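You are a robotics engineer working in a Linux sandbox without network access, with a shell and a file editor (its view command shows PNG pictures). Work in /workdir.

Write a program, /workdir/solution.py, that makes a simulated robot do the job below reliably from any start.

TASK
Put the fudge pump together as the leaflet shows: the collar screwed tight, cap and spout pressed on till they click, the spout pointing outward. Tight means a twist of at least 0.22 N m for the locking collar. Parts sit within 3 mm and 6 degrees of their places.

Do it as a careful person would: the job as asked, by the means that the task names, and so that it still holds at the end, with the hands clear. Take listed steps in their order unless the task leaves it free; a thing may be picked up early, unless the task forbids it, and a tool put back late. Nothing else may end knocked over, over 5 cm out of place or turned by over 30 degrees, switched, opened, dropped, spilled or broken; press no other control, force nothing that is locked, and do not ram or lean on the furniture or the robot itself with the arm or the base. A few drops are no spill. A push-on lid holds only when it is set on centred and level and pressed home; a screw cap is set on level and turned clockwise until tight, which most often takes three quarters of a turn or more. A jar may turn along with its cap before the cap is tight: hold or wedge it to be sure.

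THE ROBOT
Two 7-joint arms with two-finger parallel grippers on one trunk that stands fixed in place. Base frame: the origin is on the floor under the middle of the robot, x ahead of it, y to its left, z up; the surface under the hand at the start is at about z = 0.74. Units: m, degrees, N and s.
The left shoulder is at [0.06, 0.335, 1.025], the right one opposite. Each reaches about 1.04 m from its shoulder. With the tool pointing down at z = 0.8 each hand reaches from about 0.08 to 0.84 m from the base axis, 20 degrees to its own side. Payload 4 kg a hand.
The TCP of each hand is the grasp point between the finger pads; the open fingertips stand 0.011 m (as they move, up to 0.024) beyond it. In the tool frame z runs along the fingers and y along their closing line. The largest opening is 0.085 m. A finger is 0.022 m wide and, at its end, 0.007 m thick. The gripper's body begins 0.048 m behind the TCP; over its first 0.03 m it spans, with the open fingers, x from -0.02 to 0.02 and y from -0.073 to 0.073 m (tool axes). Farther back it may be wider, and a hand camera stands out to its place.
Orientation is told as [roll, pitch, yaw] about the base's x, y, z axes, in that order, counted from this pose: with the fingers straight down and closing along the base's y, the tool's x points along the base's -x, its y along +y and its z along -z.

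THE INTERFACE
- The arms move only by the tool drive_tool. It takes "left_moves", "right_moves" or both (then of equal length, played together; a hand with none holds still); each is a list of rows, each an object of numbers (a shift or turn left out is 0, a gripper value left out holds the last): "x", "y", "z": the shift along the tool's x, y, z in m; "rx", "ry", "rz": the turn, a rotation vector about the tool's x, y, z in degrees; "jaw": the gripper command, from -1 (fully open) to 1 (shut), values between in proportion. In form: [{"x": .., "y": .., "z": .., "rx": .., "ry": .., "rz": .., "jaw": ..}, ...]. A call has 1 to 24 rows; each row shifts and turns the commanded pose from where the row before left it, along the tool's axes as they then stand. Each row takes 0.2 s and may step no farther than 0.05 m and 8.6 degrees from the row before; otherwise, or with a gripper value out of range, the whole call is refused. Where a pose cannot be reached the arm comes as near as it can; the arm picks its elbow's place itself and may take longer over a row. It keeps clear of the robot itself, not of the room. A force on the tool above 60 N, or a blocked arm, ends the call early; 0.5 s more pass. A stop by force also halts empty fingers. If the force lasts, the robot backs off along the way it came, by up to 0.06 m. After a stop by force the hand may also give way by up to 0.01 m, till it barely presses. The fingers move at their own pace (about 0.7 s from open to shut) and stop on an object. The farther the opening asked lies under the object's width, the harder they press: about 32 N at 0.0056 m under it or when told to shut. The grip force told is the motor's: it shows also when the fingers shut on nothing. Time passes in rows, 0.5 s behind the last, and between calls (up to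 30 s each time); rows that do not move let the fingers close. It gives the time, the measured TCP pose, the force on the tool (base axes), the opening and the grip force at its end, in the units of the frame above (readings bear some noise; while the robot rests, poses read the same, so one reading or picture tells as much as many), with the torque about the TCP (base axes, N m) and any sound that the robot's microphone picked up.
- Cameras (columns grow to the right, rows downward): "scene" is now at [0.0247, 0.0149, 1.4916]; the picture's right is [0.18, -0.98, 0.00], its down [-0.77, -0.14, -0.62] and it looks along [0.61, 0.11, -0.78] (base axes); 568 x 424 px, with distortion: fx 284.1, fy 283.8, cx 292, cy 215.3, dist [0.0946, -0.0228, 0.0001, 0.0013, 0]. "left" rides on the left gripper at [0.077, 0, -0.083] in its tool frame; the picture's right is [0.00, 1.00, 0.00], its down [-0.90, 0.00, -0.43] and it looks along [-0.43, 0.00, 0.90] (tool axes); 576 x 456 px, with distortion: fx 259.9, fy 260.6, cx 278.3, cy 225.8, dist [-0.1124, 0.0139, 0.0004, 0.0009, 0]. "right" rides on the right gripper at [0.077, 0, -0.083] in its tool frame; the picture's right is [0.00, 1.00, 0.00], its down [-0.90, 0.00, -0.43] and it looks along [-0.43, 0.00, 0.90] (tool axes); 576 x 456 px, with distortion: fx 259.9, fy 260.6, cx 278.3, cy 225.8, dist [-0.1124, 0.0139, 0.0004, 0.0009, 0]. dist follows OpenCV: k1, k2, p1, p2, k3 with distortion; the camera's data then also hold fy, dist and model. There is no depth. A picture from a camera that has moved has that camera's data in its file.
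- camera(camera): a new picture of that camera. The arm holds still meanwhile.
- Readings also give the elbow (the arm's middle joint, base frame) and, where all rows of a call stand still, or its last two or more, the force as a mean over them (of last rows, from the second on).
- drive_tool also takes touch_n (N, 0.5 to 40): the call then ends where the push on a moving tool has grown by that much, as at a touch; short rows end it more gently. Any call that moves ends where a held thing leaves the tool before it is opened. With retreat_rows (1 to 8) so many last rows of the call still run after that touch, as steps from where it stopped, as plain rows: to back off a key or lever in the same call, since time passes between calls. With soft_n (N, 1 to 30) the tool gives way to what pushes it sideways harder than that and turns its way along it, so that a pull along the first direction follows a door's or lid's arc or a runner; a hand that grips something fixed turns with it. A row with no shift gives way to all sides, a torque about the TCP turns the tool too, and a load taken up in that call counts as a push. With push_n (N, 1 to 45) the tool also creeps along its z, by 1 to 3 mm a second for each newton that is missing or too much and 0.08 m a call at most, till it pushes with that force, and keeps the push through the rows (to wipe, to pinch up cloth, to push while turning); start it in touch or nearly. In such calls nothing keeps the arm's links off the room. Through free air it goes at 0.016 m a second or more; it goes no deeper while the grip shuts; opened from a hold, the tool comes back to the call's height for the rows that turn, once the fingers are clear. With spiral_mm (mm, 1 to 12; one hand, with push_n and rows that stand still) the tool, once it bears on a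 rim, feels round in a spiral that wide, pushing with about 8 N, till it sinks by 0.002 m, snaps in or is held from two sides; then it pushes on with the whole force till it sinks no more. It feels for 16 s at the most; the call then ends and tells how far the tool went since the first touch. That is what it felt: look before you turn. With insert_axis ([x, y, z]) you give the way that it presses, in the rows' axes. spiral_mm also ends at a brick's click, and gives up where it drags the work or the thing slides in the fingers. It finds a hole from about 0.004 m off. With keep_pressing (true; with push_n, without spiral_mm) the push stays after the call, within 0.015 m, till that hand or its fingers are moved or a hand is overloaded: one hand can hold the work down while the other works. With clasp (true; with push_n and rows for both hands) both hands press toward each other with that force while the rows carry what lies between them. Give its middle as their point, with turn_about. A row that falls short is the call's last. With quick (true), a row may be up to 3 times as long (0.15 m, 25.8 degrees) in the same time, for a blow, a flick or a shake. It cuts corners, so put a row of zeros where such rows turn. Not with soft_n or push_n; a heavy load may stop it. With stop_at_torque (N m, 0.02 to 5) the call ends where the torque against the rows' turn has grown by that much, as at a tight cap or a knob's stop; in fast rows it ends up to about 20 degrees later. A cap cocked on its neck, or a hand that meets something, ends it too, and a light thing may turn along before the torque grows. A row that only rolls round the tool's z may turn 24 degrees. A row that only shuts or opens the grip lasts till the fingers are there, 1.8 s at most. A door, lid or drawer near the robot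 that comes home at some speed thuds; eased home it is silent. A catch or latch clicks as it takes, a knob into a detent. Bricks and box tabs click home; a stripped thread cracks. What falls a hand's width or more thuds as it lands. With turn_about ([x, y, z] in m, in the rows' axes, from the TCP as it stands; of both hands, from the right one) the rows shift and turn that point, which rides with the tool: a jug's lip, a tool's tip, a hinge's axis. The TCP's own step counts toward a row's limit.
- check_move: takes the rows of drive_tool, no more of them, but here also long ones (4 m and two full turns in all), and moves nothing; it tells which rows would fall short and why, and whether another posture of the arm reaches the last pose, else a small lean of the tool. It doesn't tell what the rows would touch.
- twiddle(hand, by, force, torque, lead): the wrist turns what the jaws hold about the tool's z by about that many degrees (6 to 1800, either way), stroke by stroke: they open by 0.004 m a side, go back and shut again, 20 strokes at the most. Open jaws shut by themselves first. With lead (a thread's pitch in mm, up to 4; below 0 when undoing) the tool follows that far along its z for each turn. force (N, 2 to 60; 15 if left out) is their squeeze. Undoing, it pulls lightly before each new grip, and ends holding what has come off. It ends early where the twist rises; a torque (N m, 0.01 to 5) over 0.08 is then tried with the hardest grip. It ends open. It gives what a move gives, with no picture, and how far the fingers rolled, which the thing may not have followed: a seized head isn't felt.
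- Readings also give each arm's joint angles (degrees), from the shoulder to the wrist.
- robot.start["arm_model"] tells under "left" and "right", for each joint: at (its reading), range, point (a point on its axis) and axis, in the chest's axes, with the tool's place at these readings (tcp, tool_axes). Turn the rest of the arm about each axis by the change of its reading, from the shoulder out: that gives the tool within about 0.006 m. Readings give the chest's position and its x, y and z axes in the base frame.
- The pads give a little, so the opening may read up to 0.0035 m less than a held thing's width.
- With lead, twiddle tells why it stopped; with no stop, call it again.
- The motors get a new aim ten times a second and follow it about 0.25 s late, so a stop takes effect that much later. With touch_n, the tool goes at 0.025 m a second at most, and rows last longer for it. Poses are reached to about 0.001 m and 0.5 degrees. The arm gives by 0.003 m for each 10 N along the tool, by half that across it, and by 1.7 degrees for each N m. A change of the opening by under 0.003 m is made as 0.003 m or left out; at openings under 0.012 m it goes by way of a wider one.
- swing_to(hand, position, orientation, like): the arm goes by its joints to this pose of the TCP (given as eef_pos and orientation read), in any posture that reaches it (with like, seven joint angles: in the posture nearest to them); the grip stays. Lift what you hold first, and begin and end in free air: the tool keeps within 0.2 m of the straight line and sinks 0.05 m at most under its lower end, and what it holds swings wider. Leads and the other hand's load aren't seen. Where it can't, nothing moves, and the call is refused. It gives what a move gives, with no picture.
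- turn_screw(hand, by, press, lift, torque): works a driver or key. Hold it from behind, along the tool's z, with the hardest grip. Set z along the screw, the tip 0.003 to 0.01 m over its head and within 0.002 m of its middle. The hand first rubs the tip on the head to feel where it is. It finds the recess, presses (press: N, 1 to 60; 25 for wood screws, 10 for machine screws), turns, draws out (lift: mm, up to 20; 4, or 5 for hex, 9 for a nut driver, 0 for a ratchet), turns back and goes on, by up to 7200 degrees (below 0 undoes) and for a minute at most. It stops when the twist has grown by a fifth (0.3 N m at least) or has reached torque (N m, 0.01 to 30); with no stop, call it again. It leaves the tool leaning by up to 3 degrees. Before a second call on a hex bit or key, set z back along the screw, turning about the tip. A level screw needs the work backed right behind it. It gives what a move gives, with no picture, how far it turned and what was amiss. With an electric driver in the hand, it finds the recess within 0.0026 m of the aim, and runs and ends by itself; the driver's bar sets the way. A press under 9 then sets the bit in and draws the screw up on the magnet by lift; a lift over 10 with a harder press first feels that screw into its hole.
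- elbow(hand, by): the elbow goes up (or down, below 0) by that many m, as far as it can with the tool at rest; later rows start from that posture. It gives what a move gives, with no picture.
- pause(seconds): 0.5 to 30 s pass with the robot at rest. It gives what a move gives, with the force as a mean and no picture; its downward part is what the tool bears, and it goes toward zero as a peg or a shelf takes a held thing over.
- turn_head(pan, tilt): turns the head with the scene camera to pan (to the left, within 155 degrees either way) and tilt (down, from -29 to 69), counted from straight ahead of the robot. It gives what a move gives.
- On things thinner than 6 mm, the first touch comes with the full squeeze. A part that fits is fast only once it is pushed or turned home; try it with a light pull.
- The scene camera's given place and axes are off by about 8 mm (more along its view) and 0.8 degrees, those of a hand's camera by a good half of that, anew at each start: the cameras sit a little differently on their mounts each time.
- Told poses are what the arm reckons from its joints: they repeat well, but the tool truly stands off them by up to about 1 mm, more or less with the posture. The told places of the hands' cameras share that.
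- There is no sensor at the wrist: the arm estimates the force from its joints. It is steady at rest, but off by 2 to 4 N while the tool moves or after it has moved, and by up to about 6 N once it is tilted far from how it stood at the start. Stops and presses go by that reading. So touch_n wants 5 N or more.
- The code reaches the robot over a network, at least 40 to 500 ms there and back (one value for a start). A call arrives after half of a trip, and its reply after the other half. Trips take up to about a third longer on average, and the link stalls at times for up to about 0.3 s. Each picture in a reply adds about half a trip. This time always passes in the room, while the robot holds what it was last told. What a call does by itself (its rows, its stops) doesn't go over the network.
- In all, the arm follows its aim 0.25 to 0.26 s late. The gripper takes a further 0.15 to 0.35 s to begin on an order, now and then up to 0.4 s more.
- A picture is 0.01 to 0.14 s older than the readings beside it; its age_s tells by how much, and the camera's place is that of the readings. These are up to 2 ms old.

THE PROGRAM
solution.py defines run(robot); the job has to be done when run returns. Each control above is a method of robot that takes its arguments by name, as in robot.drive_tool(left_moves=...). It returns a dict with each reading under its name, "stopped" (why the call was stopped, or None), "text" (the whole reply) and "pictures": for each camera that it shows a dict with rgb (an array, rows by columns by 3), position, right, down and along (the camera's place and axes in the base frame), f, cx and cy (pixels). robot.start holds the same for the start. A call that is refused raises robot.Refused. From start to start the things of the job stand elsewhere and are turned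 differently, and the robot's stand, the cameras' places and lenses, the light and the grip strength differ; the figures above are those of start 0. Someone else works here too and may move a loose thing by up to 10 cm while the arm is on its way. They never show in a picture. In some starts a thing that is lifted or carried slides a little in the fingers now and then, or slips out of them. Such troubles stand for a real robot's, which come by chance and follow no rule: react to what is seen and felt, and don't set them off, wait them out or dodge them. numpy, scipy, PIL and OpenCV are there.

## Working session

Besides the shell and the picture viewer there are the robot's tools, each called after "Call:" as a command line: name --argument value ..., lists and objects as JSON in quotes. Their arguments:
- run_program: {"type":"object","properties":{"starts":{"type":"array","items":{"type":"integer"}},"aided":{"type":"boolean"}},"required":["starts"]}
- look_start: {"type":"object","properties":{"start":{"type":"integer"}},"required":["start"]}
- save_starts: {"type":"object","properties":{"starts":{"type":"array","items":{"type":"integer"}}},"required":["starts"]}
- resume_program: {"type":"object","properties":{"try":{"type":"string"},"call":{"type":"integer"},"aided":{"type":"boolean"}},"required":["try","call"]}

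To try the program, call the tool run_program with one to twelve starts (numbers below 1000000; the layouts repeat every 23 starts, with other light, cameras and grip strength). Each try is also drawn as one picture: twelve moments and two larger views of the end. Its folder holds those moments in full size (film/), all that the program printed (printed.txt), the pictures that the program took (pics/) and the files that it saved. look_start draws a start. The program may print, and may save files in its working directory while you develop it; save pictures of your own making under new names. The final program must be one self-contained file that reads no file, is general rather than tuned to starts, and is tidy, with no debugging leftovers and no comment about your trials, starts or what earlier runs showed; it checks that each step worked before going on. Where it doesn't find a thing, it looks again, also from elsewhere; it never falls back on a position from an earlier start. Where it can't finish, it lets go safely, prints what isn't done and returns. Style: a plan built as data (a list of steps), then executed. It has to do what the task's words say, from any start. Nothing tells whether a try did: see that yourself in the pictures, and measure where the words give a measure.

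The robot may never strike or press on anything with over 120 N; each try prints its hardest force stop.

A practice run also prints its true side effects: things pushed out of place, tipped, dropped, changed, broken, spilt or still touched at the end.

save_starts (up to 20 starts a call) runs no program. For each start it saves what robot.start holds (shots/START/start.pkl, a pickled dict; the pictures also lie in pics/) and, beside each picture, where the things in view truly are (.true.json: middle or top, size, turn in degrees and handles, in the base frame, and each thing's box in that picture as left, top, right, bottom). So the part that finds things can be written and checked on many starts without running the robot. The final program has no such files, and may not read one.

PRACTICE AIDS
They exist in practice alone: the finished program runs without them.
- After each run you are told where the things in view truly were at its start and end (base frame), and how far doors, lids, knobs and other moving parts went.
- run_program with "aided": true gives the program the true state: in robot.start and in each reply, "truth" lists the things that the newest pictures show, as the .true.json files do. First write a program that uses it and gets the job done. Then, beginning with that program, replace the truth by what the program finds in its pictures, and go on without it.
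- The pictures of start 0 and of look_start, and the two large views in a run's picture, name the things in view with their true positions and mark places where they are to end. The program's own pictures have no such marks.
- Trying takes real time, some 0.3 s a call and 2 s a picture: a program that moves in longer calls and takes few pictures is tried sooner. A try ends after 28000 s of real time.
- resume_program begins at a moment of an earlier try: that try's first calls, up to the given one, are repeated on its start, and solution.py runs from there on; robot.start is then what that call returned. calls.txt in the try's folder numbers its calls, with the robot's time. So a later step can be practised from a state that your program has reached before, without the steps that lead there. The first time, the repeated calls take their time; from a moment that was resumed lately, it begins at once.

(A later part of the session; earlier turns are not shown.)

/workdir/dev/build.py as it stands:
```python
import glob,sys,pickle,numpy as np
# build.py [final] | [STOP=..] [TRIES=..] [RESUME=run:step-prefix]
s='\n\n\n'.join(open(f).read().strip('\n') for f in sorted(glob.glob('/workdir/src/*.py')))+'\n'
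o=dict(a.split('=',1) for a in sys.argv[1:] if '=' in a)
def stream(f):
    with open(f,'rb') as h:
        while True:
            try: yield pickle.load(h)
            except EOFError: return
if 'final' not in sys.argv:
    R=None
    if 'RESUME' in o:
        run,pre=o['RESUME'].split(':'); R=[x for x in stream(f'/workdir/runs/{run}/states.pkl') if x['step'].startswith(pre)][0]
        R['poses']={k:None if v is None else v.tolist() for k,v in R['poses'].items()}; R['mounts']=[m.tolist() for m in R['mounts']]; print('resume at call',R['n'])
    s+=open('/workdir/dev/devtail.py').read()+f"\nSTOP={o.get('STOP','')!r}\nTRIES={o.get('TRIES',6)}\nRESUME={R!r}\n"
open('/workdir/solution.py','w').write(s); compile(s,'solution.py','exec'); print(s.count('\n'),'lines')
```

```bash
        costs += sum(self.planner.crowding(station, width + SLACK, [spout]) for station in stations)
        choice = cheapest(self.planner.options(self.arms, [backed(stations[0], STANDOFF), *stations], costs))
        if not np.isfinite(choice.cost):
            raise Setback("the spout cannot be reached from above")
        arm = choice.arm
        self.travel(arm, choice.tool, choice.swivel)
        arm.jaw(width + SLACK)
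        arm.reach(stations[0][choice.index], step=0.006, touch_n=TOUCH + 3)
        idle, arm.sounds = arm.upthrust(), ""
        arm.jaw(0)
        if abs(arm.opening - width) > 3 * MM:
            raise Setback("the fingers did not shut on the spout")
        arm.orbit(centre[:3, 3], -off)
        if along[choice.index] == 7:
            arm.press(30)
            arm.ease(idle)
        arm.jaw(width + SLACK)
        arm.glide(backed(arm.pose, STANDOFF), 0.01)
        spout.pose = centre
        return arm.heard_click()

    def click_outward(self, spout):
        if not any(self.turn_spout(spout) for _ in range(3)):
            raise Setback("the spout does not click")

    def accept(self, part):
        """Checks by sight that a part sits at home; from then on it counts as a piece of the pump."""
        seen = self.sight_seat(part)
        if not seen or seen[0] > 2.5 * MM or abs(seen[1]) > 6 and not part.round:
            raise Setback(f"the {part.name} is not seen in its place")
        if not part.seat.drops:
            self.pump.shape = self.pump.shape.plus(part.shape, part.seat.local(part.seat.home))
        self.scene.things.remove(part)
EOF
cat > src/60_plan.py <<'EOF'
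# ---------------------------------------------------------------- the plan

SEEN = -1
INLET_VALVE = Seat(BARREL, 15, (NECK_TOP,), NECK_TOP + 1, drops=True)
OUTLET_VALVE = Seat(TUBE, 94, (TUBE_TOP,), TUBE_TOP + 1, drops=True)


def inventory():
    """The things on the table, in the order in which they are searched for: the plainest to see first."""
    ring = dict(shape=RING, anchor=(0, 0, 7), tilts=(30, 90), sure=0.3, flips=True,
                handles=(Handle(25.7, (0, 14), (1.5, 3, 5), 35, (0, 180, 90)),))
    ball = dict(shape=BALL, anchor=(0, 0, 8), grid=2.5, sure=0.35, seat=INLET_VALVE,
                handles=(Handle(15.8, (6, 9), (1.5, 3, 4.5), 0),))
    return [
        Thing("leaflet", LEAFLET, (20, 0, 40), rolls=120, grid=6, facing=30),
        Thing("small board", SMALL_BOARD, (0, 0, 8), rolls=60, grid=7),
        Thing("large board", LARGE_BOARD, (0, 0, 8), rolls=60, grid=7),
        Thing("body", BODY, (BARREL, 0, NECK_TOP), rolls=24, grid=5),
        Thing("cover", COVER, (-54.5, 0, 12), (9,), rolls=36, grid=5, round=False,
              seat=Seat(BARREL + 6.5, 100, (ROD_TOP, NECK_TOP), feel=False, yaws=(0,)),
              handles=(Handle(14.8, (3, 19), (5, 7), 12, foot=(-54.5, 0, 0),
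                              bearings=(0, 20, -20, 40, -40, 180, 160, -160, 140, -140)),)),
        Thing("first ring", seat=Seat(BARREL, 138, (ROD_TOP,)), **ring),
        Thing("second ring", seat=Seat(BARREL, 152, (ROD_TOP,)), **ring),
        Thing("cap", CAP, (0, 0, 23), (70, 180), sure=0.3, seat=Seat(BARREL, 176, (ROD_TOP,), click=16),
              handles=(Handle(37.1, (18, 28), (10, 13), 35, (0, 70)), Handle(22.6, (0, 17), (-6, -9), None, (70,)))),
        Thing("collar", COLLAR, (0, 0, 25), (10, 110, 180), grid=4, seat=Seat(BARREL, 104, (ROD_TOP,), 110),
              handles=(Handle(39.2, (20, 34), (21, 23), 35, (0, 90)), Handle(53.2, (0, 19), (2, -6), None, (0, 90)))),
        Thing("plunger", PLUNGER, (0, 0, 9), (96,), seat=Seat(BARREL, 72, (NECK_TOP,)),
              handles=(Handle(11.5, (70, 116), (75, 92), 35, (0, 96)), Handle(11.5, (20, 70), (24, 40), None, (0, 96)),
                       Handle(33.8, (0, 18), (-2, 2), None, (96,)))),
        Thing("spout", SPOUT, (0, 0, 10), (98, -98), rolls=45, round=False,
              seat=Seat(TUBE, 104, (TUBE_TOP,), 105.5, yaws=tuple(range(-105, 106, 15)), yaw_cost=0.01),
              handles=(Handle(28.8, (1, 21), (3, 6), 82, (100,)), Handle(11.9, (22, 50), (25,), 82, (100,)),
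                       Handle(11.9, (10, 42), (12, 18), None, (90,), foot=(0, 0, 61.6), pitch=87.7))),
        Thing("spring", SPRING, (0, 0, 25), (90,), rolls=3, sure=0.28, flips=True,
              seat=Seat(BARREL, 22, (NECK_TOP,), 91, drops=True),
              handles=(Handle(33.1, (25, 50), (30, 34), 35, (0, 180, 90)),)),
        Thing("first ball", **ball),
        Thing("second ball", **ball),
    ]


# The leaflet's steps: what is to be done, with which part, and by which actions.
PLAN = [
    ("find the parts", None, ("take_stock",)),
    ("drop one valve ball in", "first ball", ("take", "gauge", "put", "accept")),
    ("drop the other valve ball in", "second ball", ("take", "gauge", "put", "accept")),
    ("put the spring in", "spring", ("take", "put", "accept")),
    ("put the plunger in", "plunger", ("take", "put", "accept")),
    ("make room round the pump", None, ("make_room",)),
    ("put the cover on", "cover", ("take", "put", "accept")),
    ("screw the collar on tight", "collar", ("take", "put", "tighten", "accept")),
    ("put the first ring on", "first ring", ("take", "put", "accept")),
    ("put the second ring on", "second ring", ("take", "put", "accept")),
    ("press the cap on", "cap", ("take", "put", "accept")),
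    ("press the spout on, pointing outward", "spout", ("take", "put", "click_outward", "accept")),
]
LAST_STEP = ("take the hands away", None, ("stand_clear",))


def attempt(fitter, step, tries=6):
    """Carries a step out, trying again after setbacks; tells whether it is done."""
    what, name, actions = step
    for count in range(tries):
        try:
            fitter.planner.whim = 0.7 * count
            if count:
                fitter.recover()
            for action in actions:
                getattr(fitter, action)(fitter.scene.named.get(name))
            return True
        except Setback as setback:
            print(f"{what}: {setback}")
    return False


def run(robot):
    fitter, steps = Fitter(robot, inventory()), list(PLAN)
    while steps and attempt(fitter, steps[0]):
        steps.pop(0)
    if not attempt(fitter, LAST_STEP, 3):
        print("The hands could not be taken away.")
    print("Not done: " + "; ".join(step[0] for step in steps) if steps else "The pump is put together.")
EOF
python - <<'EOF'
p='/workdir/src/30_arm.py'; s=open(p).read()
s=s.replace('''    def picture(self):''','''    def open_wide(self):
        if self.opening < OPEN - 2 * MM:
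            self.jaw(OPEN)

    def check_load(self):
        if not self.handle.fits(self.opening):
            raise Setback(f"the {self.load.name} has slipped out of the fingers")

    def above(self, tool):
        return self.pose[2, 3] - tool[2, 3]

    def heard_click(self):
        return "snap" in self.sounds or "click" in self.sounds

    def picture(self):''')
s=s.replace('''    def ease(self, idle):''','''    def press(self, force):
        """Goes straight down till the hand bears so much more."""
        self.glide(raised(self.pose, -force * 1.1 * MM), 1.5 * MM, touch_n=force)

    def ease(self, idle):''')
s+='''
    def release(self, idle):
        """Lets the load go where it rests, and draws the hand back."""
        self.ease(idle)
        self.load.pose = self.pose @ self.held
        self.jaw(self.handle.width * MM + SLACK)
        self.load = None
        self.glide(backed(self.pose, STANDOFF), 0.01)
'''
s=s.replace('''class Setback(''','''SLACK = 12 * MM       # how much wider than a handle the fingers open
STANDOFF = 45 * MM    # how far the hand stands back before and after a grasp


class Setback(''')
open(p,'w').write(s)
p='/workdir/src/40_planning.py'; s=open(p).read()
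s=s.replace('''SLACK = 12 * MM       # how much wider than a handle the fingers open
STANDOFF = 45 * MM    # how far the hand stands back before and after a grasp
''','')
open(p,'w').write(s)

p='/workdir/dev/devtail.py'; s=open(p).read()
s=s.replace("_wrap(Job,","_wrap(Fitter,").replace("_wrap(Fitter,'thread',lambda s,r,arm,seat:f'short {r[0]*1000:.1f}')","_wrap(Fitter,'sight_seat',lambda s,r,p:f'{p.name} score {s.score:.2f} '+('None' if r is None else f'dz {r[0]*1000:.1f} yaw {r[1]:.1f} {_err(p)}'))\n_wrap(Arm,'above',lambda s,r,t:f'{r*1000:.1f}')")
s=s.replace("_wrap(Planner,'picking',lambda s,r,p,g:'NONE' if not r else f'{p.name} ","_wrap(Planner,'picking',lambda s,r,p,aside=False:f'{p.name} aside={aside} NONE' if not r else f'{p.name} aside={aside} ")
s=s.replace("parked=[a.parked for a in job.arms]),f)","parked=[a.parked for a in job.arms],seats={t.name:t.seat is OUTLET_VALVE for t in job.scene.named.values()}),f)")
a=s.index("def _resume")
s=s[:a]+'''def _resume(robot):
    job,steps=Fitter(robot,inventory()),list(PLAN); st=RESUME; _ST['n']=st['n']
    while steps[0][0]!=st['step']:
        w,p,a=steps.pop(0)
        if p:
            part=job.scene.named[p]; job.scene.things.remove(part)
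            if not part.seat.drops: job.pump.shape=job.pump.shape.plus(part.shape,part.seat.local(part.seat.home))
    for t in job.scene.things: t.pose=None if st['poses'][t.name] is None else np.array(st['poses'][t.name])
    for a,m,p in zip(job.arms,st['mounts'],st['parked']): a.mount=np.array(m); a.parked=p
    while steps and attempt(job,steps[0]): steps.pop(0)
    attempt(job,LAST_STEP,3); print('left',len(steps))
'''
open(p,'w').write(s)

p='/workdir/dev/p1.py'; s=open(p).read()
s=s.replace("Job(r,","Fitter(r,")
a=s.index("if __name__")
s=s[:a]+'''def transfer(job,part,f,goalf,tag):
    pl=job.planner; c,handle,part.pose=f; arm=c.arm; tl=tilt(part.pose)
    deg=go(job,arm,backed(c.tool,STANDOFF+.01),c.swivel,'pre '+part.name); jump(arm,raised(c.tool,.03),c.swivel,handle.width*MM)
    arm.load,arm.handle,arm.held=part,handle,inverse(c.tool)@part.pose
    goal=goalf(part,handle,arm.held); p=pl.placing(arm,part,handle,arm.held,goal)
    if tag or c.cost+p.cost>(6 if tl>60 and part.name!='spout' else 4): print('  ',part.name,tag,desc(*f),f'ptilt {tl:.0f} | place c{p.cost:.1f} sw{p.swivel} brg {heading(p.tool[:3,0]+p.tool[:3,2]):.0f}',(goal.poses[p.index][:3,3],tilt(goal.poses[p.index]).round()) if tag else '')
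    deg+=go(job,arm,stood_back(raised(goal.poses[p.index],goal.rise)@inverse(arm.held)),p.swivel,'carry '+part.name)
    part.pose=goal.poses[p.index]; arm.load=None; jump(arm,backed(part.pose@inverse(arm.held),STANDOFF),p.swivel,handle.width*MM+SLACK)
    return deg
def views(job,point,skip,n,st=False):
    vs=job.planner.viewpoints(point,skip,n,st)
    if len(vs)<n or max(v.cost for v in vs)>4.5: print('    VIEWS',skip[0].name,[round(v.cost,1) for v in vs])
    return sum(go(job,v.arm,v.tool,v.swivel,'view '+skip[0].name) for v in vs)
def aside(job,part):
    f=job.planner.picking(part,True)
    if not f: print('  ',part.name,'CANNOT',part.place,tilt(part.pose)); return False
    transfer(job,part,f,job.planner.table_goal,'VIA'); return True
def whole(job):
    pl=job.planner; t0=time.time(); deg=0
    for what,name,actions in PLAN[1:]:
        if not name:
            job.inspect=lambda p:None; job.move_aside=lambda p:aside(job,p); job.make_room(); continue
        part=job.scene.named[name]
        if 'other' in what: part.seat=OUTLET_VALVE
        seat=part.seat
        for rounds in range(4):
            deg+=views(job,part.place,[part],3); f=pl.picking(part)
            if f: deg+=transfer(job,part,f,pl.seat_goal,''); break
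            if not aside(job,part): break
        if 'tighten' in actions:
            handle=part.handles[0]; opening, yaws = handle.width * MM + 6 * MM, np.arange(0.0, 360, 15); stroke=120
            grip = backed(frame(leaning(0, 0), (handle.span[0] + 1) * MM * Z), fingertip(opening))
            stations = [job.on_seat(part, seat.end, yaws - turned) @ grip for turned in (0, stroke / 2, stroke)]
            costs = pl.crowding(stations[0], opening, [part])
            c = cheapest(pl.options(job.arms, [raised(stations[0], 0.025), *stations], costs))
            if c.cost>2: print('  tighten',c.cost,np.isfinite(costs).sum())
        if name=='spout' and f:
            centre=job.on_seat(part,seat.end); off=wrapped(heading(part.pose[:3,0])-heading(centre[:3,0]))
            along, side, lean = np.array(list(product((7, 20, 32), (0, 180), (0, 15, 30, -15)))).T
            grips = backed(frame(leaning(side, lean), np.c_[along, 0 * along, 0 * along + 57] * MM), 0.013)
            for o in (off,0):
                stations = [centre @ spin(o * share) @ grips for share in (1, 0.5, 0)]
                costs = (along > 7) * 5 + np.abs(lean) / 15+sum(pl.crowding(station, .012 + SLACK, [part]) for station in stations)
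                c = cheapest(pl.options(job.arms, [backed(stations[0], STANDOFF), *stations], costs))
                print(f'   turn {o:.0f} c{c.cost:.1f}',c.arm and c.arm.side,along[c.index],side[c.index],lean[c.index],end='')
            print()
        part.pose=job.on_seat(part,seat.home); deg+=views(job,part.place,[part,job.pump],1 if seat.drops else 3,seat.drops)
        if not seat.drops: job.pump.shape=job.pump.shape.plus(part.shape,seat.local(seat.home))
        job.scene.things.remove(part)
    print(f'  {time.time()-t0:.0f}s deg {deg:.0f}',rss(),flush=True)
if __name__=='__main__':
  for n in sys.argv[1:]:
    job=mk(n); print('LAYOUT',n,job.pump.pose[:2,3]); whole(job)
'''
open(p,'w').write(s)
EOF
time dev/par.sh dev/p1.py 9 21 22 10 12 19 6 8 | cut -c1-190
```

```text
LAYOUT 9 [0.65 0.14]
   spout  r c3.6 sw0 w28.8 lean 82 brg 55 tilt 23 ptilt 100 | place c0.9 sw0 brg 100 
   turn -90 c6.0 right 32 180 15   turn 0 c0.0 left 7 0 0
  33s deg 4654 [99, 126]
LAYOUT 21 [0.65 0.19]
   cover  l c4.3 sw0 w14.8 lean 12 brg 16 tilt 7 ptilt 9 | place c0.0 sw0 brg 70 
   spout VIA r c4.3 sw0 w28.8 lean 120 brg -11 tilt 10 ptilt 110 | place c0.3 sw0 brg 90 (array([0.46, 0.15, 0.76]), np.float64(100.0))
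   spout  r c2.7 sw0 w11.9 lean 90 brg 90 tilt 10 ptilt 100 | place c1.9 sw0 brg 106 
   turn -75 c2.0 right 7 180 30   turn 0 c0.0 left 7 0 0
  49s deg 5073 [94, 128]
LAYOUT 22 [ 0.65 -0.01]
   spout VIA r c3.7 sw0 w28.8 lean 90 brg 135 tilt 18 ptilt 99 | place c0.3 sw0 brg -0 (array([ 0.43, -0.  ,  0.76]), np.float64(100.0))
   turn -75 c2.0 right 7 180 30   turn 0 c0.0 right 7 0 0
  40s deg 4439 [97, 132]
LAYOUT 10 [0.65 0.09]
   plunger  l c10.0 sw0 w11.5 lean 75 brg -89 tilt 20 ptilt 95 | place c0.0 sw0 brg -88 
   turn -75 c2.0 right 7 180 30   turn 0 c0.0 left 7 0 0
  25s deg 4983 [101, 132]
LAYOUT 12 [ 0.65 -0.01]
   plunger  l c7.5 sw0 w11.5 lean 105 brg -1 tilt 9 ptilt 96 | place c2.5 sw0 brg 29 
   turn -75 c2.0 right 7 180 30   turn 0 c0.0 right 7 0 0
  30s deg 4721 [92, 124]
LAYOUT 19 [0.65 0.04]
   collar VIA r c7.3 sw0 w53.2 lean 45 brg 83 tilt 45 ptilt 0 | place c0.3 sw0 brg 120 (array([ 0.48, -0.02,  0.74]), np.float64(0.0))
   turn -90 c6.0 right 32 180 15   turn 0 c0.1 right 7 180 0
  31s deg 5008 [95, 124]
LAYOUT 6 [0.7  0.04]
   turn -90 c6.0 right 32 180 15   turn 0 c1.1 right 7 180 15
  34s deg 5017 [103, 129]
LAYOUT 8 [ 0.65 -0.01]
   plunger  r c6.7 sw-35 w11.5 lean 90 brg 157 tilt 6 ptilt 96 | place c0.0 sw0 brg 90 
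   turn -90 c6.0 right 32 180 15   turn 0 c0.0 right 7 0 0
  28s deg 4684 [103, 129]
real	2m28.223s
user	4m23.095s
sys	0m7.237s
```

```bash
cd /workdir && python dev/build.py TRIES=2
```

```text
1763 lines
```

Call:
run_program --starts '[1,10,19]' --aided true

```text
start 1: the program ran to its end; ended at 1383 s after 960 calls; force stops 0; side effects: none; picture: runs/020_start1/film.png
truly, at the start (base frame, m): large valve ball middle [0.598, -0.004, 0.749], turned -172.0 degrees; pump spring middle [0.779, -0.032, 0.765], turned -163.0 degrees; pump plunger middle [0.535, 0.259, 0.799], turned 71.0 degrees; pump cover middle [0.651, 0.436, 0.765], turned 161.0 degrees; portion ring middle [0.79, 0.049, 0.747], turned 40.0 degrees; portion ring middle [0.532, 0.154, 0.747], turned -98.0 degrees; small valve ball middle [0.503, -0.018, 0.747], turned -33.0 degrees; locking collar middle [0.781, -0.238, 0.757], turned -122.0 degrees; plunger cap middle [0.626, -0.175, 0.764], turned 12.0 degrees; pump spout middle [0.52, -0.084, 0.751], turned -13.0 degrees; large drying board middle [0.675, 0.365, 0.751], turned -87.0 degrees; pump body middle [0.65, 0.088, 0.798], turned -90.0 degrees; small drying board middle [0.65, -0.145, 0.772], turned -90.0 degrees
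truly, at the end (base frame, m): pump plunger middle [0.65, 0.099, 0.871], turned 27.0 degrees; pump cover middle [0.65, 0.094, 0.849], turned -90.0 degrees; portion ring middle [0.65, 0.099, 0.901], turned 22.0 degrees; small valve ball middle [0.65, 0.054, 0.841], turned -124.0 degrees; locking collar middle [0.65, 0.1, 0.863], turned -96.0 degrees; plunger cap middle [0.464, 0.084, 0.757], turned 73.0 degrees; pump spout middle [0.52, -0.084, 0.751], turned -13.0 degrees; large drying board middle [0.675, 0.365, 0.751], turned -87.0 degrees
press the cap on: the cap stopped 18.0 mm short of its seat
press the cap on: the cap stopped 6.0 mm short of its seat
Not done: press the cap on; press the spout on, pointing outward

start 10: the program ran to its end; ended at 1530 s after 981 calls; force stops 0; side effects: none; picture: runs/020_start10/film.png
truly, at the start (base frame, m): large valve ball middle [0.776, -0.057, 0.749], turned 104.0 degrees; pump spring middle [0.753, 0.192, 0.765], turned 167.0 degrees; pump plunger middle [0.571, 0.101, 0.752], turned 180.0 degrees; pump cover middle [0.508, 0.358, 0.758], turned -46.0 degrees; portion ring middle [0.462, -0.292, 0.747], turned 159.0 degrees; portion ring middle [0.486, -0.009, 0.747], turned -165.0 degrees; small valve ball middle [0.545, -0.017, 0.747], turned 81.0 degrees; locking collar middle [0.831, -0.094, 0.757], turned -2.0 degrees; plunger cap middle [0.466, -0.213, 0.757], turned -44.0 degrees; pump spout middle [0.75, -0.248, 0.756], turned 12.0 degrees; pump body middle [0.65, 0.088, 0.798], turned -90.0 degrees; large drying board middle [0.612, 0.312, 0.751], turned -89.0 degrees; small drying board middle [0.65, -0.145, 0.772], turned -90.0 degrees; fudge pump leaflet middle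 [0.927, 0.182, 0.873], turned -97.0 degrees
truly, at the end (base frame, m): pump plunger middle [0.65, 0.1, 0.871], turned -177.0 degrees; pump cover middle [0.65, 0.095, 0.849], turned -91.0 degrees; portion ring middle [0.651, 0.101, 0.899], turned -179.0 degrees; portion ring middle [0.65, 0.1, 0.885], turned -150.0 degrees; locking collar middle [0.651, 0.101, 0.861], turned -86.0 degrees; plunger cap middle [0.465, 0.072, 0.757], turned -34.0 degrees; pump spout middle [0.75, -0.248, 0.756], turned 12.0 degrees; large drying board middle [0.612, 0.312, 0.751], turned -89.0 degrees
press the cap on: the cap stopped 6.8 mm short of its seat
press the cap on: the cap stopped 7.0 mm short of its seat
Not done: press the cap on; press the spout on, pointing outward

start 19: the program ran to its end; ended at 749 s after 512 calls; force stops 0; side effects: none; picture: runs/020_start19/film.png
truly, at the start (base frame, m): large valve ball middle [0.747, 0.111, 0.749], turned -143.0 degrees; pump spring middle [0.755, 0.197, 0.765], turned -119.0 degrees; pump plunger middle [0.526, 0.162, 0.799], turned -114.0 degrees; pump cover middle [0.579, 0.365, 0.761], turned 0.0 degrees; portion ring middle [0.481, -0.252, 0.747], turned 15.0 degrees; portion ring middle [0.806, -0.169, 0.747], turned -54.0 degrees; small valve ball middle [0.535, -0.011, 0.747], turned -146.0 degrees; locking collar middle [0.752, 0.037, 0.757], turned 11.0 degrees; plunger cap middle [0.446, 0.048, 0.757], turned 125.0 degrees; pump spout middle [0.669, -0.36, 0.751], turned -138.0 degrees; large drying board middle [0.65, 0.285, 0.751], turned -90.0 degrees; pump body middle [0.65, 0.038, 0.798], turned -90.0 degrees; small drying board middle [0.65, -0.195, 0.772], turned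 -90.0 degrees
truly, at the end (base frame, m): pump plunger middle [0.65, 0.05, 0.871], turned 169.0 degrees; pump cover middle [0.65, 0.044, 0.849], turned -90.0 degrees; portion ring middle [0.481, -0.252, 0.747], turned 15.0 degrees; small valve ball middle [0.65, 0.004, 0.841], turned -117.0 degrees; locking collar middle [0.492, -0.04, 0.757], turned -25.0 degrees; plunger cap middle [0.446, 0.048, 0.757], turned 125.0 degrees; pump spout middle [0.669, -0.36, 0.751], turned -138.0 degrees; large drying board middle [0.65, 0.285, 0.751], turned -90.0 degrees
screw the collar on tight: something has been moved
screw the collar on tight: something has been moved
Not done: screw the collar on tight; put the first ring on; put the second ring on; press the cap on; press the spout on, pointing outward
```

```bash
cd /workdir; grep -v "^  [0-9]" runs/020_start1/trace.txt | sed -n '30,400p' | cut -c1-140
```

```text
== drop one valve ball in 55
 searched first ball 3v 0.04 score 0.84 err [ 1.2  0.3 -1.2] tilt 0.0/0 0.3s
 refit first ball err [ 1.   0.1 -1.2] tilt 0.0/0 
 picking first ball aside=False left cost 0.0 swivel 0 w 15.8 lean 0 bearing -108 2.7s
 refit first ball err [ 0.5  0.4 -1.1] tilt 0.0/0 
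 sight_load first ball err [  4.4   4.8 -11.2] tilt 0.3/0 like 0.92 held [-6.   0.4 36. ] -0.1 
 refit body err [ 0.1  0.7 -0.2] tilt 0.0/0 yaw -0.0 
 sight_load first ball err [  9.7   8.1 -20.5] tilt 0.2/0 like 0.98 held [-12.2   1.1  44.8] -0.1 
 above -0.4 
 above -0.4 
 refit body err [-0.3  0.8 -0.1] tilt 0.0/0 yaw 0.2 
 sight_seat first ball score 1.08 dz 0.0 yaw 0.0 err [-0.5 -0.1 -1.1] tilt 0.0/32 
== drop the other valve ball in 123
 searched second ball 3v 0.04 score 0.75 err [0.7 2.  0.8] tilt 0.0/0 0.2s
 refit second ball err [0.4 0.6 0.8] tilt 0.0/0 
 picking second ball aside=False left cost 0.0 swivel 0 w 15.8 lean 0 bearing 54 1.4s
 refit second ball err [-0.6  1.2  0.8] tilt 0.0/0 
 sight_load second ball err [ -7.1   5.1 -10.6] tilt 0.1/1 like 0.83 held [-8.7  0.3 37.3] -0.1 
 refit body err [-0.   0.8 -0.1] tilt 0.0/0 yaw 0.5 
 sight_load second ball err [ -2.5   2.5 -15.7] tilt 0.3/1 like 1.04 held [-3.7  0.1 42. ] -0.1 
 above -0.0 
 above -0.0 
 refit body err [-0.3  0.4 -0.1] tilt 0.0/0 yaw 0.7 
 sight_seat second ball score 1.23 dz 0.0 yaw 0.0 err [-1.   0.4  0.9] tilt 0.0/80 
== put the spring in 188
 searched spring 3v 0.04 score 0.56 err [-1.  -0.8  0. ] tilt 0.0/0 0.3s
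 refit spring err [-0.1 -0.6  0. ] tilt 0.0/0 
 picking spring aside=False left cost 1.2 swivel 0 w 33.1 lean 35 bearing -59 2.6s
 refit spring err [ 0.2 -0.2 -0.1] tilt 0.0/0 
 sight_load spring err [ 1.5  1.5 -0.1] tilt 0.8/0 like 0.54 held [-25.3   0.1  49.2] 34.2 
 refit body err [-0.3  0.4 -0. ] tilt 0.0/0 yaw -0.3 
 sight_load spring err [-2.7 -1.1 -6.1] tilt 1.7/1 like 0.64 held [-31.2   0.3  52.9] 32.4 
 above 1.5 
 above 1.5 
 refit body err [-0.1  0.8 -0.1] tilt 0.0/0 yaw 0.2 
 sight_seat spring score 0.71 dz 0.0 yaw 0.0 err [-0.9  1.  -0.1] tilt 0.0/0 
== put the plunger in 257
 searched plunger 3v 0.04 score 0.71 err [-0.1  1.  -0. ] tilt 0.0/0 0.3s
 refit plunger err [0.  0.9 0. ] tilt 0.0/0 
 picking plunger aside=False left cost 0.8 swivel 0 w 11.5 lean 35 bearing 49 1.8s
 refit plunger err [0.1 1.  0. ] tilt 0.0/0 
 sight_load plunger err [-0.9  0.4  0.2] tilt 0.2/0 like 0.39 held [-52.1   0.   86.8] 35.0 
 refit body err [ 0.2  0.6 -0. ] tilt 0.0/0 yaw -0.9 
 sight_load plunger err [ 0.2  0.3 -0.3] tilt 0.3/0 like 0.42 held [-52.    0.   86.8] 35.0 
 above 41.3 
 above -0.1 
 refit body err [-0.1  0.9 -0.1] tilt 0.0/0 yaw 0.1 
 sight_seat plunger score 0.62 dz -0.0 yaw 0.0 err [-1.   1.4 -0.2] tilt 0.0/0 
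== make room round the pump 334
 picking first ring aside=False NONE 2.0s
 picking first ring aside=True left cost 1.4 swivel 0 w 25.7 lean 35 bearing 38 1.0s
 picking second ring aside=False NONE 2.5s
 picking second ring aside=True right cost 1.4 swivel 0 w 25.7 lean 35 bearing 66 2.3s
== put the cover on 334
 searched cover 3v 0.04 score 0.65 err [-1.2  0.   0.5] tilt 1.4/0 yaw -0.2 0.5s
 refit cover err [-1.   0.3  1.4] tilt 0.8/0 yaw -0.1 
 picking cover aside=False left cost 1.9 swivel 35 w 14.8 lean 12 bearing 161 1.0s
 refit cover err [-1.   0.4  1.6] tilt 1.2/0 yaw -0.1 
 sight_load cover err [-0.7  0.9 -0. ] tilt 6.6/7 yaw -0.1 like 0.59 held [46.   0.4 49.1] 18.7 
 sight_load cover err [0.1 0.6 0.4] tilt 0.8/1 yaw 0.3 like 0.59 held [45.7  0.3 49.7] 19.4 
 sight_load cover err [-0.6  0.2  0.5] tilt 3.0/3 yaw 0.1 like 0.63 held [44.6  0.6 51.9] 22.4 
 above 0.3 
 above 0.3 
 refit body err [-0.5  0.7 -0. ] tilt 0.0/0 yaw 0.6 
 sight_seat cover score 0.65 dz 0.0 yaw -0.5 err [-0.3  0.4  0.5] tilt 0.0/0 yaw 0.2 
== screw the collar on tight 417
 searched collar 3v 0.04 score 0.62 err [-0.5  0.5  0. ] tilt 0.0/0 0.4s
 refit collar err [-0.5  0.5 -0.1] tilt 0.0/0 
 picking collar aside=False right cost 1.3 swivel 0 w 39.2 lean 35 bearing 46 2.6s
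 refit collar err [-0.6  0.6 -0.2] tilt 0.0/0 
 sight_load collar err [-0.7 -0.4 -0.7] tilt 1.1/0 like 0.47 held [-20.7  -0.1  42. ] 33.7 
 refit body err [-0.3  0.2 -0. ] tilt 0.0/0 yaw -0.1 
 rod_offset [-0.1  0.8 -0. ] err [-0.4  0.6 -0. ] tilt 0.0/0 
 sight_load collar err [ 0.1  0.4 -0.4] tilt 1.4/2 like 0.46 held [-20.9  -0.   42.2] 34.8 
 above -0.9 
 above -0.9 
 refit body err [-0.7  1.4  0.2] tilt 0.0/0 yaw 0.7 
 above -1.3 
 above -0.3 
 above -0.5 
 above -0.5 
 above 0.3 
 above -0.9 
 above 0.9 
 above -0.9 
 above -0.1 
 above -0.7 
 above 0.2 
 above -0.4 
 above 0.0 
 above -0.3 
 refit body err [-0.1  0.9  0.2] tilt 0.0/0 yaw 0.0 
 sight_seat collar score 0.46 dz 1.6 yaw 0.0 err [-0.2  0.6 -0.2] tilt 0.0/0 
== put the first ring on 711
 searched first ring 3v 0.04 score 0.78 err [0.4 0.4 0. ] tilt 0.0/0 0.3s
 refit first ring err [ 0.2  0.5 -0.1] tilt 0.0/0 
 picking first ring aside=False left cost 1.4 swivel 0 w 25.7 lean 35 bearing 34 1.6s
 refit first ring err [ 0.2  0.5 -0.2] tilt 0.0/0 
 sight_load first ring err [-0.8  0.7 -1. ] tilt 0.1/0 like 0.55 held [-9.4 -0.  27. ] 34.7 
 refit body err [-0.2  0.8 -0.1] tilt 0.0/0 yaw 0.0 
 rod_offset [-0.2  0.1  0. ] err [-0.3  0.9 -0.1] tilt 0.0/0 
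 sight_load first ring err [-0.4 -0.1 -0.9] tilt 0.0/0 like 0.54 held [-9.4  0.  27. ] 34.6 
 above 1.4 
 above 1.4 
 refit body err [-0.3  1.   0.1] tilt 0.0/0 yaw -0.0 
 sight_seat first ring score 0.59 dz 1.3 yaw 0.0 err [-0.4  0.4 -0.7] tilt 0.0/0 
== put the second ring on 776
 searched second ring 3v 0.04 score 0.77 err [0.1 0.5 0. ] tilt 0.0/0 0.3s
 refit second ring err [-0.   0.5 -0.1] tilt 0.0/0 
 picking second ring aside=False right cost 1.4 swivel 0 w 25.7 lean 35 bearing 71 2.0s
 refit second ring err [-0.   0.3 -0.2] tilt 0.0/0 
 sight_load second ring err [0.  0.4 0. ] tilt 0.2/0 like 0.49 held [-9.8 -0.  26.8] 34.8 
 refit body err [-0.1  0.7  0. ] tilt 0.0/0 yaw -0.3 
 rod_offset [-0.1 -0.2  0. ] err [-0.1  0.6  0. ] tilt 0.0/0 
 sight_load second ring err [ 0.   0.1 -0.6] tilt 0.3/1 like 0.51 held [-9.8  0.  27. ] 34.7 
 above 1.3 
 above 1.3 
 refit body err [-0.2  0.9  0.2] tilt 0.0/0 yaw 0.0 
 sight_seat second ring score 0.56 dz 1.5 yaw 0.0 err [ 0.1  0.2 -0.3] tilt 0.0/0 
== press the cap on 853
 searched cap 3v 0.04 score 0.76 err [0.4 0.1 0.5] tilt 0.0/0 0.3s
 refit cap err [ 0.  -0.   0.6] tilt 0.0/0 
 picking cap aside=False right cost 0.0 swivel 0 w 37.1 lean 35 bearing 59 4.6s
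 refit cap err [-0.  -0.   0.7] tilt 0.0/0 
 sight_load cap err [-1.  -1.8  3.3] tilt 11.1/0 like 0.63 held [-16.6  -0.1  27. ] 46.1 
 refit body err [-0.4  0.5 -0. ] tilt 0.0/0 yaw -0.5 
 rod_offset [ 0.  -0.3  0. ] err [-0.2  0.4 -0. ] tilt 0.0/0 
 sight_load cap err [-1.5 -1.9  3.1] tilt 0.3/11 like 0.65 held [-16.7  -0.1  26.8] 46.3 
 above 18.6 
 above 18.0 
 above 18.0 
 SETBACK the cap stopped 18.0 mm short of its seat
 sight_load cap err [-0.9 -2.   3.5] tilt 0.3/10 like 0.64 held [-16.4  -0.1  26.9] 46.1 
 refit body err [0.3 0.4 0. ] tilt 0.0/0 yaw -0.1 
 rod_offset [-0.3 -0.8  0. ] err [0.1 0.1 0. ] tilt 0.0/0 
 sight_load cap err [-1.  -1.6  3. ] tilt 0.2/10 like 0.63 held [-16.5  -0.1  26.8] 46.2 
 above 18.2 
 above 6.0 
 above 6.0 
 SETBACK the cap stopped 6.0 mm short of its seat
== take the hands away 942
 sight_load cap err [ 0.9 -1.6  3. ] tilt 0.0/9 like 0.68 held [-16.5  -0.1  26.9] 46.2 
```

```bash
cd /workdir && awk '/== screw/,/== put the first ring/' runs/020_start1/trace.txt | grep -E "push_n|jaw|sight_seat" | cut -c1-230 | tail -48; echo; awk '/== screw/,/== put the first ring/' runs/020_start10/trace.txt | grep -E "push_n|sight_seat" | cut -c1-230
```

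```text
  440 t625 r drive 1 jaw  [ 754.2 -265.1  831.3] F [-0.2  0.8 -0.8] Mz 0.20 w 51.1   
  454 t640 r drive 1 jaw  [ 775.3 -242.   785.8] F [-0.8 -1.2 -0.8] Mz 0.26 w 39.2   
  486 t678 r drive 1 jaw  [645.9  94.  895.5] F [ 1.5  1.9 -1.5] Mz 0.15 w 51.1   
  498 t696 l drive 1 jaw  [650.1  99.7 917.6] F [ 1.3 -1.   1.2] Mz 0.18 w 45.4   
  502 t700 l drive 1 jaw  [648.6 101.3 892.7] F [ 1.4 -0.7  3. ] Mz 0.19 w 38.9   
  504 t708 l drive 24  {'push_n': 20, 'stop_at_torque': 0.3} [651.2 101.2 891.5] F [ 0.1 -0.6 19.6] Mz 0.23 w 38.5   
  512 t716 l drive 1 jaw  [651.1 101.3 891.5] F [-0.1 -1.   2.2] Mz 0.28 w 45.4   
  520 t728 l drive 1 jaw  [648.8 101.3 892.2] F [ 1.1 -0.2  5.5] Mz 0.17 w 39.6   
  522 t735 l drive 24  {'push_n': 20, 'stop_at_torque': 0.3} [651.1 101.2 891.2] F [ 0.2  1.1 20.8] Mz 0.25 w 39.6   
  530 t744 l drive 1 jaw  [650.9 101.2 891. ] F [-0.3 -0.1  2.4] Mz 0.25 w 44.6   
  540 t758 l drive 1 jaw  [648.6 101.3 891.4] F [-1.8 -2.1  1.3] Mz 0.16 w 39.2   
  542 t765 l drive 24  {'push_n': 20, 'stop_at_torque': 0.3} [651.3 101.3 890.7] F [ 0.2 -1.  18.5] Mz 0.18 w 38.9   
  550 t774 l drive 1 jaw  [651.3 101.6 890.8] F [ 0.6 -0.7  1.9] Mz 0.21 w 45.4   
  558 t786 l drive 1 jaw  [649.2 101.1 891.2] F [-1.5 -1.9  0.9] Mz 0.26 w 39.6   
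  560 t793 l drive 24  {'push_n': 20, 'stop_at_torque': 0.3} [650.2 100.7 890.2] F [-1.9 -0.2 19.6] Mz 0.15 w 39.6   
  568 t802 l drive 1 jaw  [650.3 100.7 890.2] F [-0.4 -0.5  1.1] Mz 0.16 w 44.6   
  578 t816 l drive 1 jaw  [648.7 101.3 890.6] F [ 0.8 -0.9  4.9] Mz 0.04 w 39.2   
  580 t819 l drive 24  {'push_n': 20, 'stop_at_torque': 0.3} [648.9 101.5 890.5] F [ 2.4 -1.1  1.4] Mz 0.16 w 39.2 stopped in row 4 (left hand): the torque grew by the amount asked; the commanded pose is n  
  582 t821 l drive 1 jaw  [648.8 101.6 890.4] F [ 2.1 -1.3  0.4] Mz 0.19 w 45.4   
  586 t826 l drive 1 jaw  [649.  101.3 890.8] F [-0.7 -0.9  0.2] Mz 0.17 w 40.0   
  588 t834 l drive 24  {'push_n': 20, 'stop_at_torque': 0.3} [650.8 100.9 889.6] F [-3.2  1.2 20.5] Mz 0.31 w 40.0   
  596 t842 l drive 1 jaw  [650.1 101.5 888.9] F [ 1.8 -1.   4.2] Mz 0.23 w 45.4   
  602 t852 l drive 1 jaw  [649.1 101.5 890.6] F [ 2.2 -0.9  5.8] Mz 0.02 w 39.2   
  604 t855 l drive 24  {'push_n': 20, 'stop_at_torque': 0.3} [649.3 101.7 890.5] F [ 2.2 -1.   1. ] Mz 0.28 w 39.2 stopped in row 4 (left hand): the torque grew by the amount asked; the commanded pose is n  
  606 t857 l drive 1 jaw  [649.3 101.7 890.4] F [ 1.4 -0.5 -0.3] Mz 0.28 w 45.7   
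  610 t862 l drive 1 jaw  [649.2 101.4 890.4] F [0.8 0.9 5.1] Mz 0.29 w 39.6   
  612 t868 l drive 24  {'push_n': 20, 'stop_at_torque': 0.3} [651.  101.1 889.6] F [-0.8  2.  20.7] Mz 0.31 w 39.6   
  620 t876 l drive 1 jaw  [649.2 101.4 889.2] F [0.8 0.4 3.1] Mz 0.24 w 44.6   
  626 t887 l drive 1 jaw  [648.7 101.4 890. ] F [ 0.7 -0.6  2.5] Mz 0.03 w 39.6   
  628 t890 l drive 24  {'push_n': 20, 'stop_at_torque': 0.3} [649.4 101.8 889.5] F [ 0.6 -0.9  1.1] Mz 0.09 w 39.6 stopped in row 6 (left hand): the torque grew by the amount asked; the commanded pose is n  
  630 t892 l drive 1 jaw  [649.3 101.8 889.4] F [ 0.4 -0.9  1. ] Mz 0.12 w 44.6   
  634 t898 l drive 1 jaw  [649.3 101.3 889.6] F [1.5 1.  4.3] Mz 0.15 w 38.9   
  636 t907 l drive 24  {'push_n': 20, 'stop_at_torque': 0.3} [651.1 101.2 888.8] F [ 0.7  0.4 19.6] Mz 0.33 w 38.9   
  644 t916 l drive 1 jaw  [651.  101.2 888.6] F [ 2.2 -1.   0.4] Mz 0.28 w 45.4   
  654 t930 l drive 1 jaw  [648.8 101.4 889.2] F [1.9 0.6 1.1] Mz 0.03 w 39.6   
  656 t933 l drive 24  {'push_n': 20, 'stop_at_torque': 0.3} [649.2 101.8 889. ] F [ 0.4 -0.1  0.2] Mz 0.10 w 39.6 stopped in row 5 (left hand): the torque grew by the amount asked; the commanded pose is n  
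  658 t935 l drive 1 jaw  [649.2 101.8 889. ] F [-0.1 -0.2 -0.2] Mz 0.12 w 44.6   
  664 t942 l drive 1 jaw  [648.9 101.5 889.3] F [-0.9  2.6  1.6] Mz 0.15 w 38.9   
  666 t949 l drive 24  {'push_n': 20, 'stop_at_torque': 0.3} [651.5 101.1 888.6] F [-0.3  3.3 22.7] Mz 0.19 w 38.9   
  674 t957 l drive 1 jaw  [649.4 100.7 887.7] F [3.  0.4 3.8] Mz 0.08 w 45.4   
  680 t967 l drive 1 jaw  [648.9 101.3 889.3] F [ 1.3 -2.3  3.8] Mz 0.05 w 39.6   
  682 t975 l drive 24  {'push_n': 20, 'stop_at_torque': 0.3} [650.9 101.7 888.6] F [ 0.4 -2.3  3.1] Mz 0.31 w 39.6 stopped in row 19 (left hand): the torque grew by the amount asked; the commanded pose is   
  684 t977 l drive 1 jaw  [650.9 101.7 888.6] F [-1.1 -1.3  1.8] Mz 0.36 w 44.6   
  688 t985 l drive 1 jaw  [649.1 101.1 888.8] F [-0.3 -1.2  1.2] Mz 0.03 w 39.6   
  690 t991 l drive 24  {'push_n': 20, 'stop_at_torque': 0.3} [650.6 101.5 888.3] F [ 1.3 -0.2  1.8] Mz 0.34 w 39.2 stopped in row 16 (left hand): the torque grew by the amount asked; the commanded pose is   
  692 t993 l drive 1 jaw  [650.6 101.5 888.2] F [ 0.3 -0.1  1.6] Mz 0.38 w 45.7   
  700 t1007 l drive 1 jaw  [574.2  55.2 895.2] F [0.1 0.1 2.6] Mz 0.06 w 85.3   
 sight_seat collar score 0.46 dz 1.6 yaw 0.0 err [-0.2  0.6 -0.2] tilt 0.0/0 

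  477 t739 l drive 24  {'push_n': 20, 'stop_at_torque': 0.3} [650.8 100.2 891.3] F [-5.5 -0.4 20.2] Mz 0.16 w 38.8   
  495 t767 l drive 24  {'push_n': 20, 'stop_at_torque': 0.3} [651.4 100.7 890.6] F [-2.8  0.5 19.9] Mz 0.05 w 38.8   
  513 t799 l drive 24  {'push_n': 20, 'stop_at_torque': 0.3} [651.5 100.5 890. ] F [-1.2 -0.8 20.5] Mz 0.21 w 40.0   
  529 t826 l drive 24  {'push_n': 20, 'stop_at_torque': 0.3} [652.4 101.2 889.7] F [-2.7 -0.2 18.8] Mz 0.00 w 39.6   
  545 t853 l drive 24  {'push_n': 20, 'stop_at_torque': 0.3} [652.1 100.7 889. ] F [-2.6  0.9 18.3] Mz 0.12 w 38.8   
  561 t880 l drive 24  {'push_n': 20, 'stop_at_torque': 0.3} [652.2 100.8 888.9] F [ 0.8 -0.9 19.2] Mz 0.11 w 40.0   
  577 t907 l drive 24  {'push_n': 20, 'stop_at_torque': 0.3} [651.7 100.8 888.4] F [-1.  -2.7 20.7] Mz -0.03 w 39.6   
  595 t936 l drive 24  {'push_n': 20, 'stop_at_torque': 0.3} [651.2 100.6 888.1] F [-4.2 -0.8 20.5] Mz 0.11 w 39.2   
  611 t967 l drive 24  {'push_n': 20, 'stop_at_torque': 0.3} [651.3 100.4 887.5] F [-2.6  0.6 20.8] Mz 0.00 w 38.8   
  631 t1002 l drive 24  {'push_n': 20, 'stop_at_torque': 0.3} [652.1 100.8 887.4] F [-0.8  3.  20.1] Mz 0.04 w 40.0   
  651 t1036 l drive 24  {'push_n': 20, 'stop_at_torque': 0.3} [652.  100.6 887. ] F [-3.1  1.4 20.7] Mz 0.06 w 40.0   
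  667 t1065 l drive 24  {'push_n': 20, 'stop_at_torque': 0.3} [652.7 101.3 886.7] F [ 0.6 -0.7 20.2] Mz 0.13 w 39.6   
  685 t1091 l drive 24  {'push_n': 20, 'stop_at_torque': 0.3} [650.3 101.2 886.6] F [ 0.7 -1.7  1.4] Mz 0.01 w 38.8 stopped in row 5 (left hand): the torque grew by the amount asked; the commanded pose is n  
  693 t1106 l drive 24  {'push_n': 20, 'stop_at_torque': 0.3} [651.8 100.7 885.6] F [-0.8 -0.1 21. ] Mz 0.14 w 39.6   
  707 t1126 l drive 24  {'push_n': 20, 'stop_at_torque': 0.3} [650.8 100.9 885.9] F [ 0.5 -1.1  1.7] Mz -0.16 w 39.6 stopped in row 6 (left hand): the torque grew by the amount asked; the commanded pose is n  
  715 t1136 l drive 24  {'push_n': 20, 'stop_at_torque': 0.3} [650.6 100.8 886.9] F [ 2.8 -1.6  1.2] Mz -0.19 w 39.6 stopped in row 2 (left hand): the torque grew by the amount asked; the commanded pose is n  
 sight_seat collar score 0.46 dz -0.6 yaw 0.0 err [ 0.2 -0.5 -0.5] tilt 0.0/0 
```

```bash
cd /workdir && awk '/== make room/,0' runs/020_start19/trace.txt | grep -v "^  [0-9]" | cut -c1-140; grep -E "sight_load|sight_seat|SETB|gone" runs/020_start10/trace.txt | cut -c1-130
```

```text
== make room round the pump 326
 picking collar aside=False NONE 1.0s
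 picking collar aside=True NONE 1.6s
 searched collar 3v 0.04 score 0.52 err [ 0.5 -0.2  0. ] tilt 0.0/0 0.4s
 refit collar err [ 0.6 -0.2 -0. ] tilt 0.0/0 
 picking collar aside=True left cost 1.3 swivel 0 w 39.2 lean 35 bearing -80 3.4s
 refit collar err [ 0.5 -0.2 -0.1] tilt 0.0/0 
 sight_load collar err [ 0.  -0.5 -0.1] tilt 1.7/1 like 0.57 held [-21.2  -0.   41.7] 33.4 
== put the cover on 373
 searched cover 3v 0.04 score 0.63 err [ 1.  -0.1 -1.1] tilt 8.2/9 yaw -0.3 0.4s
 refit cover err [ 0.8 -0.2 -0.5] tilt 8.8/9 yaw -0.3 
 picking cover aside=False left cost 2.0 swivel 35 w 14.8 lean 12 bearing -1 0.9s
 refit cover err [ 0.7 -0.1 -0.4] tilt 8.9/9 yaw -0.2 
 sight_load cover err [0.4 0.1 0.5] tilt 6.7/7 yaw -0.0 like 0.54 held [45.8 -0.2 48.9] 19.0 
 sight_load cover err [-0.3  0.3  0.6] tilt 0.1/1 yaw 0.1 like 0.51 held [45.7 -0.2 49. ] 19.1 
 sight_load cover err [ 0.1 -0.9 -0.5] tilt 2.9/3 yaw -0.5 like 0.61 held [44.9 -0.1 51.4] 22.0 
 above 0.4 
 above 0.4 
 refit body err [ 0.4 -0.2 -0. ] tilt 0.0/0 yaw 0.2 
 sight_seat cover score 0.59 dz -0.1 yaw 0.3 err [0.5 0.1 0.4] tilt 0.0/0 yaw 0.5 
== screw the collar on tight 460
 searched collar 3v 0.04 score 0.70 err [ 0.7 -0.3  0. ] tilt 0.0/0 0.4s
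 refit collar err [ 0.8 -0.3 -0. ] tilt 0.0/0 
 picking collar aside=False left cost 1.3 swivel 0 w 39.2 lean 35 bearing 72 1.2s
 gone collar 
 SETBACK something has been moved
 searched collar 3v 0.04 score 0.23 err [12.3 18.8  6.2] tilt 135.3/0 0.4s
 refit collar err [11.5 18.4  6.9] tilt 135.6/0 
 picking collar aside=False NONE 0.2s
 picking collar aside=True right cost 4.2 swivel 0 w 53.2 lean -135 bearing -111 2.2s
 gone collar 
 SETBACK something has been moved
== take the hands away 508
 sight_load first ball err [ 0.7 -0.2 -1.3] tilt 0.3/0 like 0.83 held [-3.6 -0.  27. ] 11.6 
 sight_load first ball err [-0.1  0.1 -1.1] tilt 0.3/0 like 0.79 held [-3.6 -0.  26.9] 11.6 
 sight_seat first ball score 0.96 dz 0.0 yaw 0.0 err [-0.2 -0.7 -1.1] tilt 0.0/115 
 sight_load second ball err [-0.5 -2.4  1.1] tilt 0.2/1 like 0.77 held [-1.2 -0.  25.5] -0.3 
 sight_load second ball err [-0.8 -2.   0.5] tilt 0.2/1 like 0.69 held [-1.5  0.  25.4] -0.3 
 sight_seat second ball score 1.27 dz 0.0 yaw 0.0 err [ 1.1 -0.   0.9] tilt 0.0/56 
 sight_load spring err [-0.2 -1.3  0.2] tilt 3.1/0 like 0.60 held [-23.9   0.   50. ] 32.0 
 sight_load spring err [-0.9 -1.5 -0.2] tilt 1.4/3 like 0.63 held [-22.8   0.1  50.4] 30.4 
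 sight_seat spring score 0.72 dz 0.0 yaw 0.0 err [ 0.1  0.1 -0.1] tilt 0.0/0 
 sight_load plunger err [-0.8  0.1  0. ] tilt 0.5/1 like 0.26 held [-100.3    0.    47.4] 75.5 
 sight_load plunger err [-0.5 -0.3 -0.2] tilt 0.3/1 like 0.23 held [-100.     0.1   48.2] 75.2 
 sight_seat plunger score 0.62 dz 0.0 yaw 0.0 err [ 0.1  0.1 -0.2] tilt 0.0/0 
 sight_load cover err [-0.1  0.   0.3] tilt 0.1/0 yaw -0.1 like 0.52 held [48.5  0.5 41.5] 11.6 
 sight_load cover err [-0.1 -0.2  0.2] tilt 0.0/0 yaw 0.3 like 0.52 held [48.6  0.5 41.7] 11.8 
 sight_load cover err [ 0.  -0.1  0.3] tilt 0.2/0 yaw -0.0 like 0.57 held [48.6  0.5 41.9] 12.2 
 sight_seat cover score 0.64 dz 0.1 yaw 0.5 err [ 0.4 -0.8  0.6] tilt 0.0/0 yaw 0.8 
 sight_load collar err [-0.3 -0.4  1.3] tilt 2.6/2 like 0.40 held [-20.   -0.   42.1] 32.3 
 sight_load collar err [-0.3 -1.   0.9] tilt 0.5/1 like 0.37 held [-19.9   0.   42.2] 31.5 
 sight_seat collar score 0.46 dz -0.6 yaw 0.0 err [ 0.2 -0.5 -0.5] tilt 0.0/0 
 sight_load first ring err [ 0.3 -0.1  0.1] tilt 0.2/0 like 0.51 held [-9.5 -0.  26.6] 35.1 
 sight_load first ring err [ 0.1 -0.4 -0. ] tilt 0.5/0 like 0.49 held [-9.6  0.  26.4] 35.0 
 sight_seat first ring score 0.59 dz -0.8 yaw 0.0 err [-0.   0.2 -0.6] tilt 0.0/0 
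 sight_load second ring err [ 0.2  0.3 -0. ] tilt 0.4/0 like 0.50 held [-9.5 -0.  27. ] 35.6 
 sight_load second ring err [ 0.2 -0.3 -0.1] tilt 0.5/1 like 0.51 held [-9.6 -0.  27. ] 35.4 
 sight_seat second ring score 0.53 dz -0.9 yaw 0.0 err [-0.3 -0.1 -0.8] tilt 0.0/0 
 sight_load cap err [0.3 1.7 3.1] tilt 12.2/0 like 0.56 held [-16.9  -0.1  27.3] 47.2 
 sight_load cap err [0.2 2.5 1.9] tilt 0.3/12 like 0.64 held [-16.6  -0.   27.2] 46.9 
 SETBACK the cap stopped 6.8 mm short of its seat
 sight_load cap err [0.7 2.6 2.4] tilt 0.1/12 like 0.60 held [-16.4  -0.   27.1] 46.9 
 sight_load cap err [0.5 1.7 2.3] tilt 0.1/12 like 0.63 held [-16.4  -0.   26.9] 47.0 
 SETBACK the cap stopped 7.0 mm short of its seat
 sight_load cap err [1.5 2.3 2.6] tilt 0.2/12 like 0.68 held [-16.4  -0.   27. ] 46.9 
```

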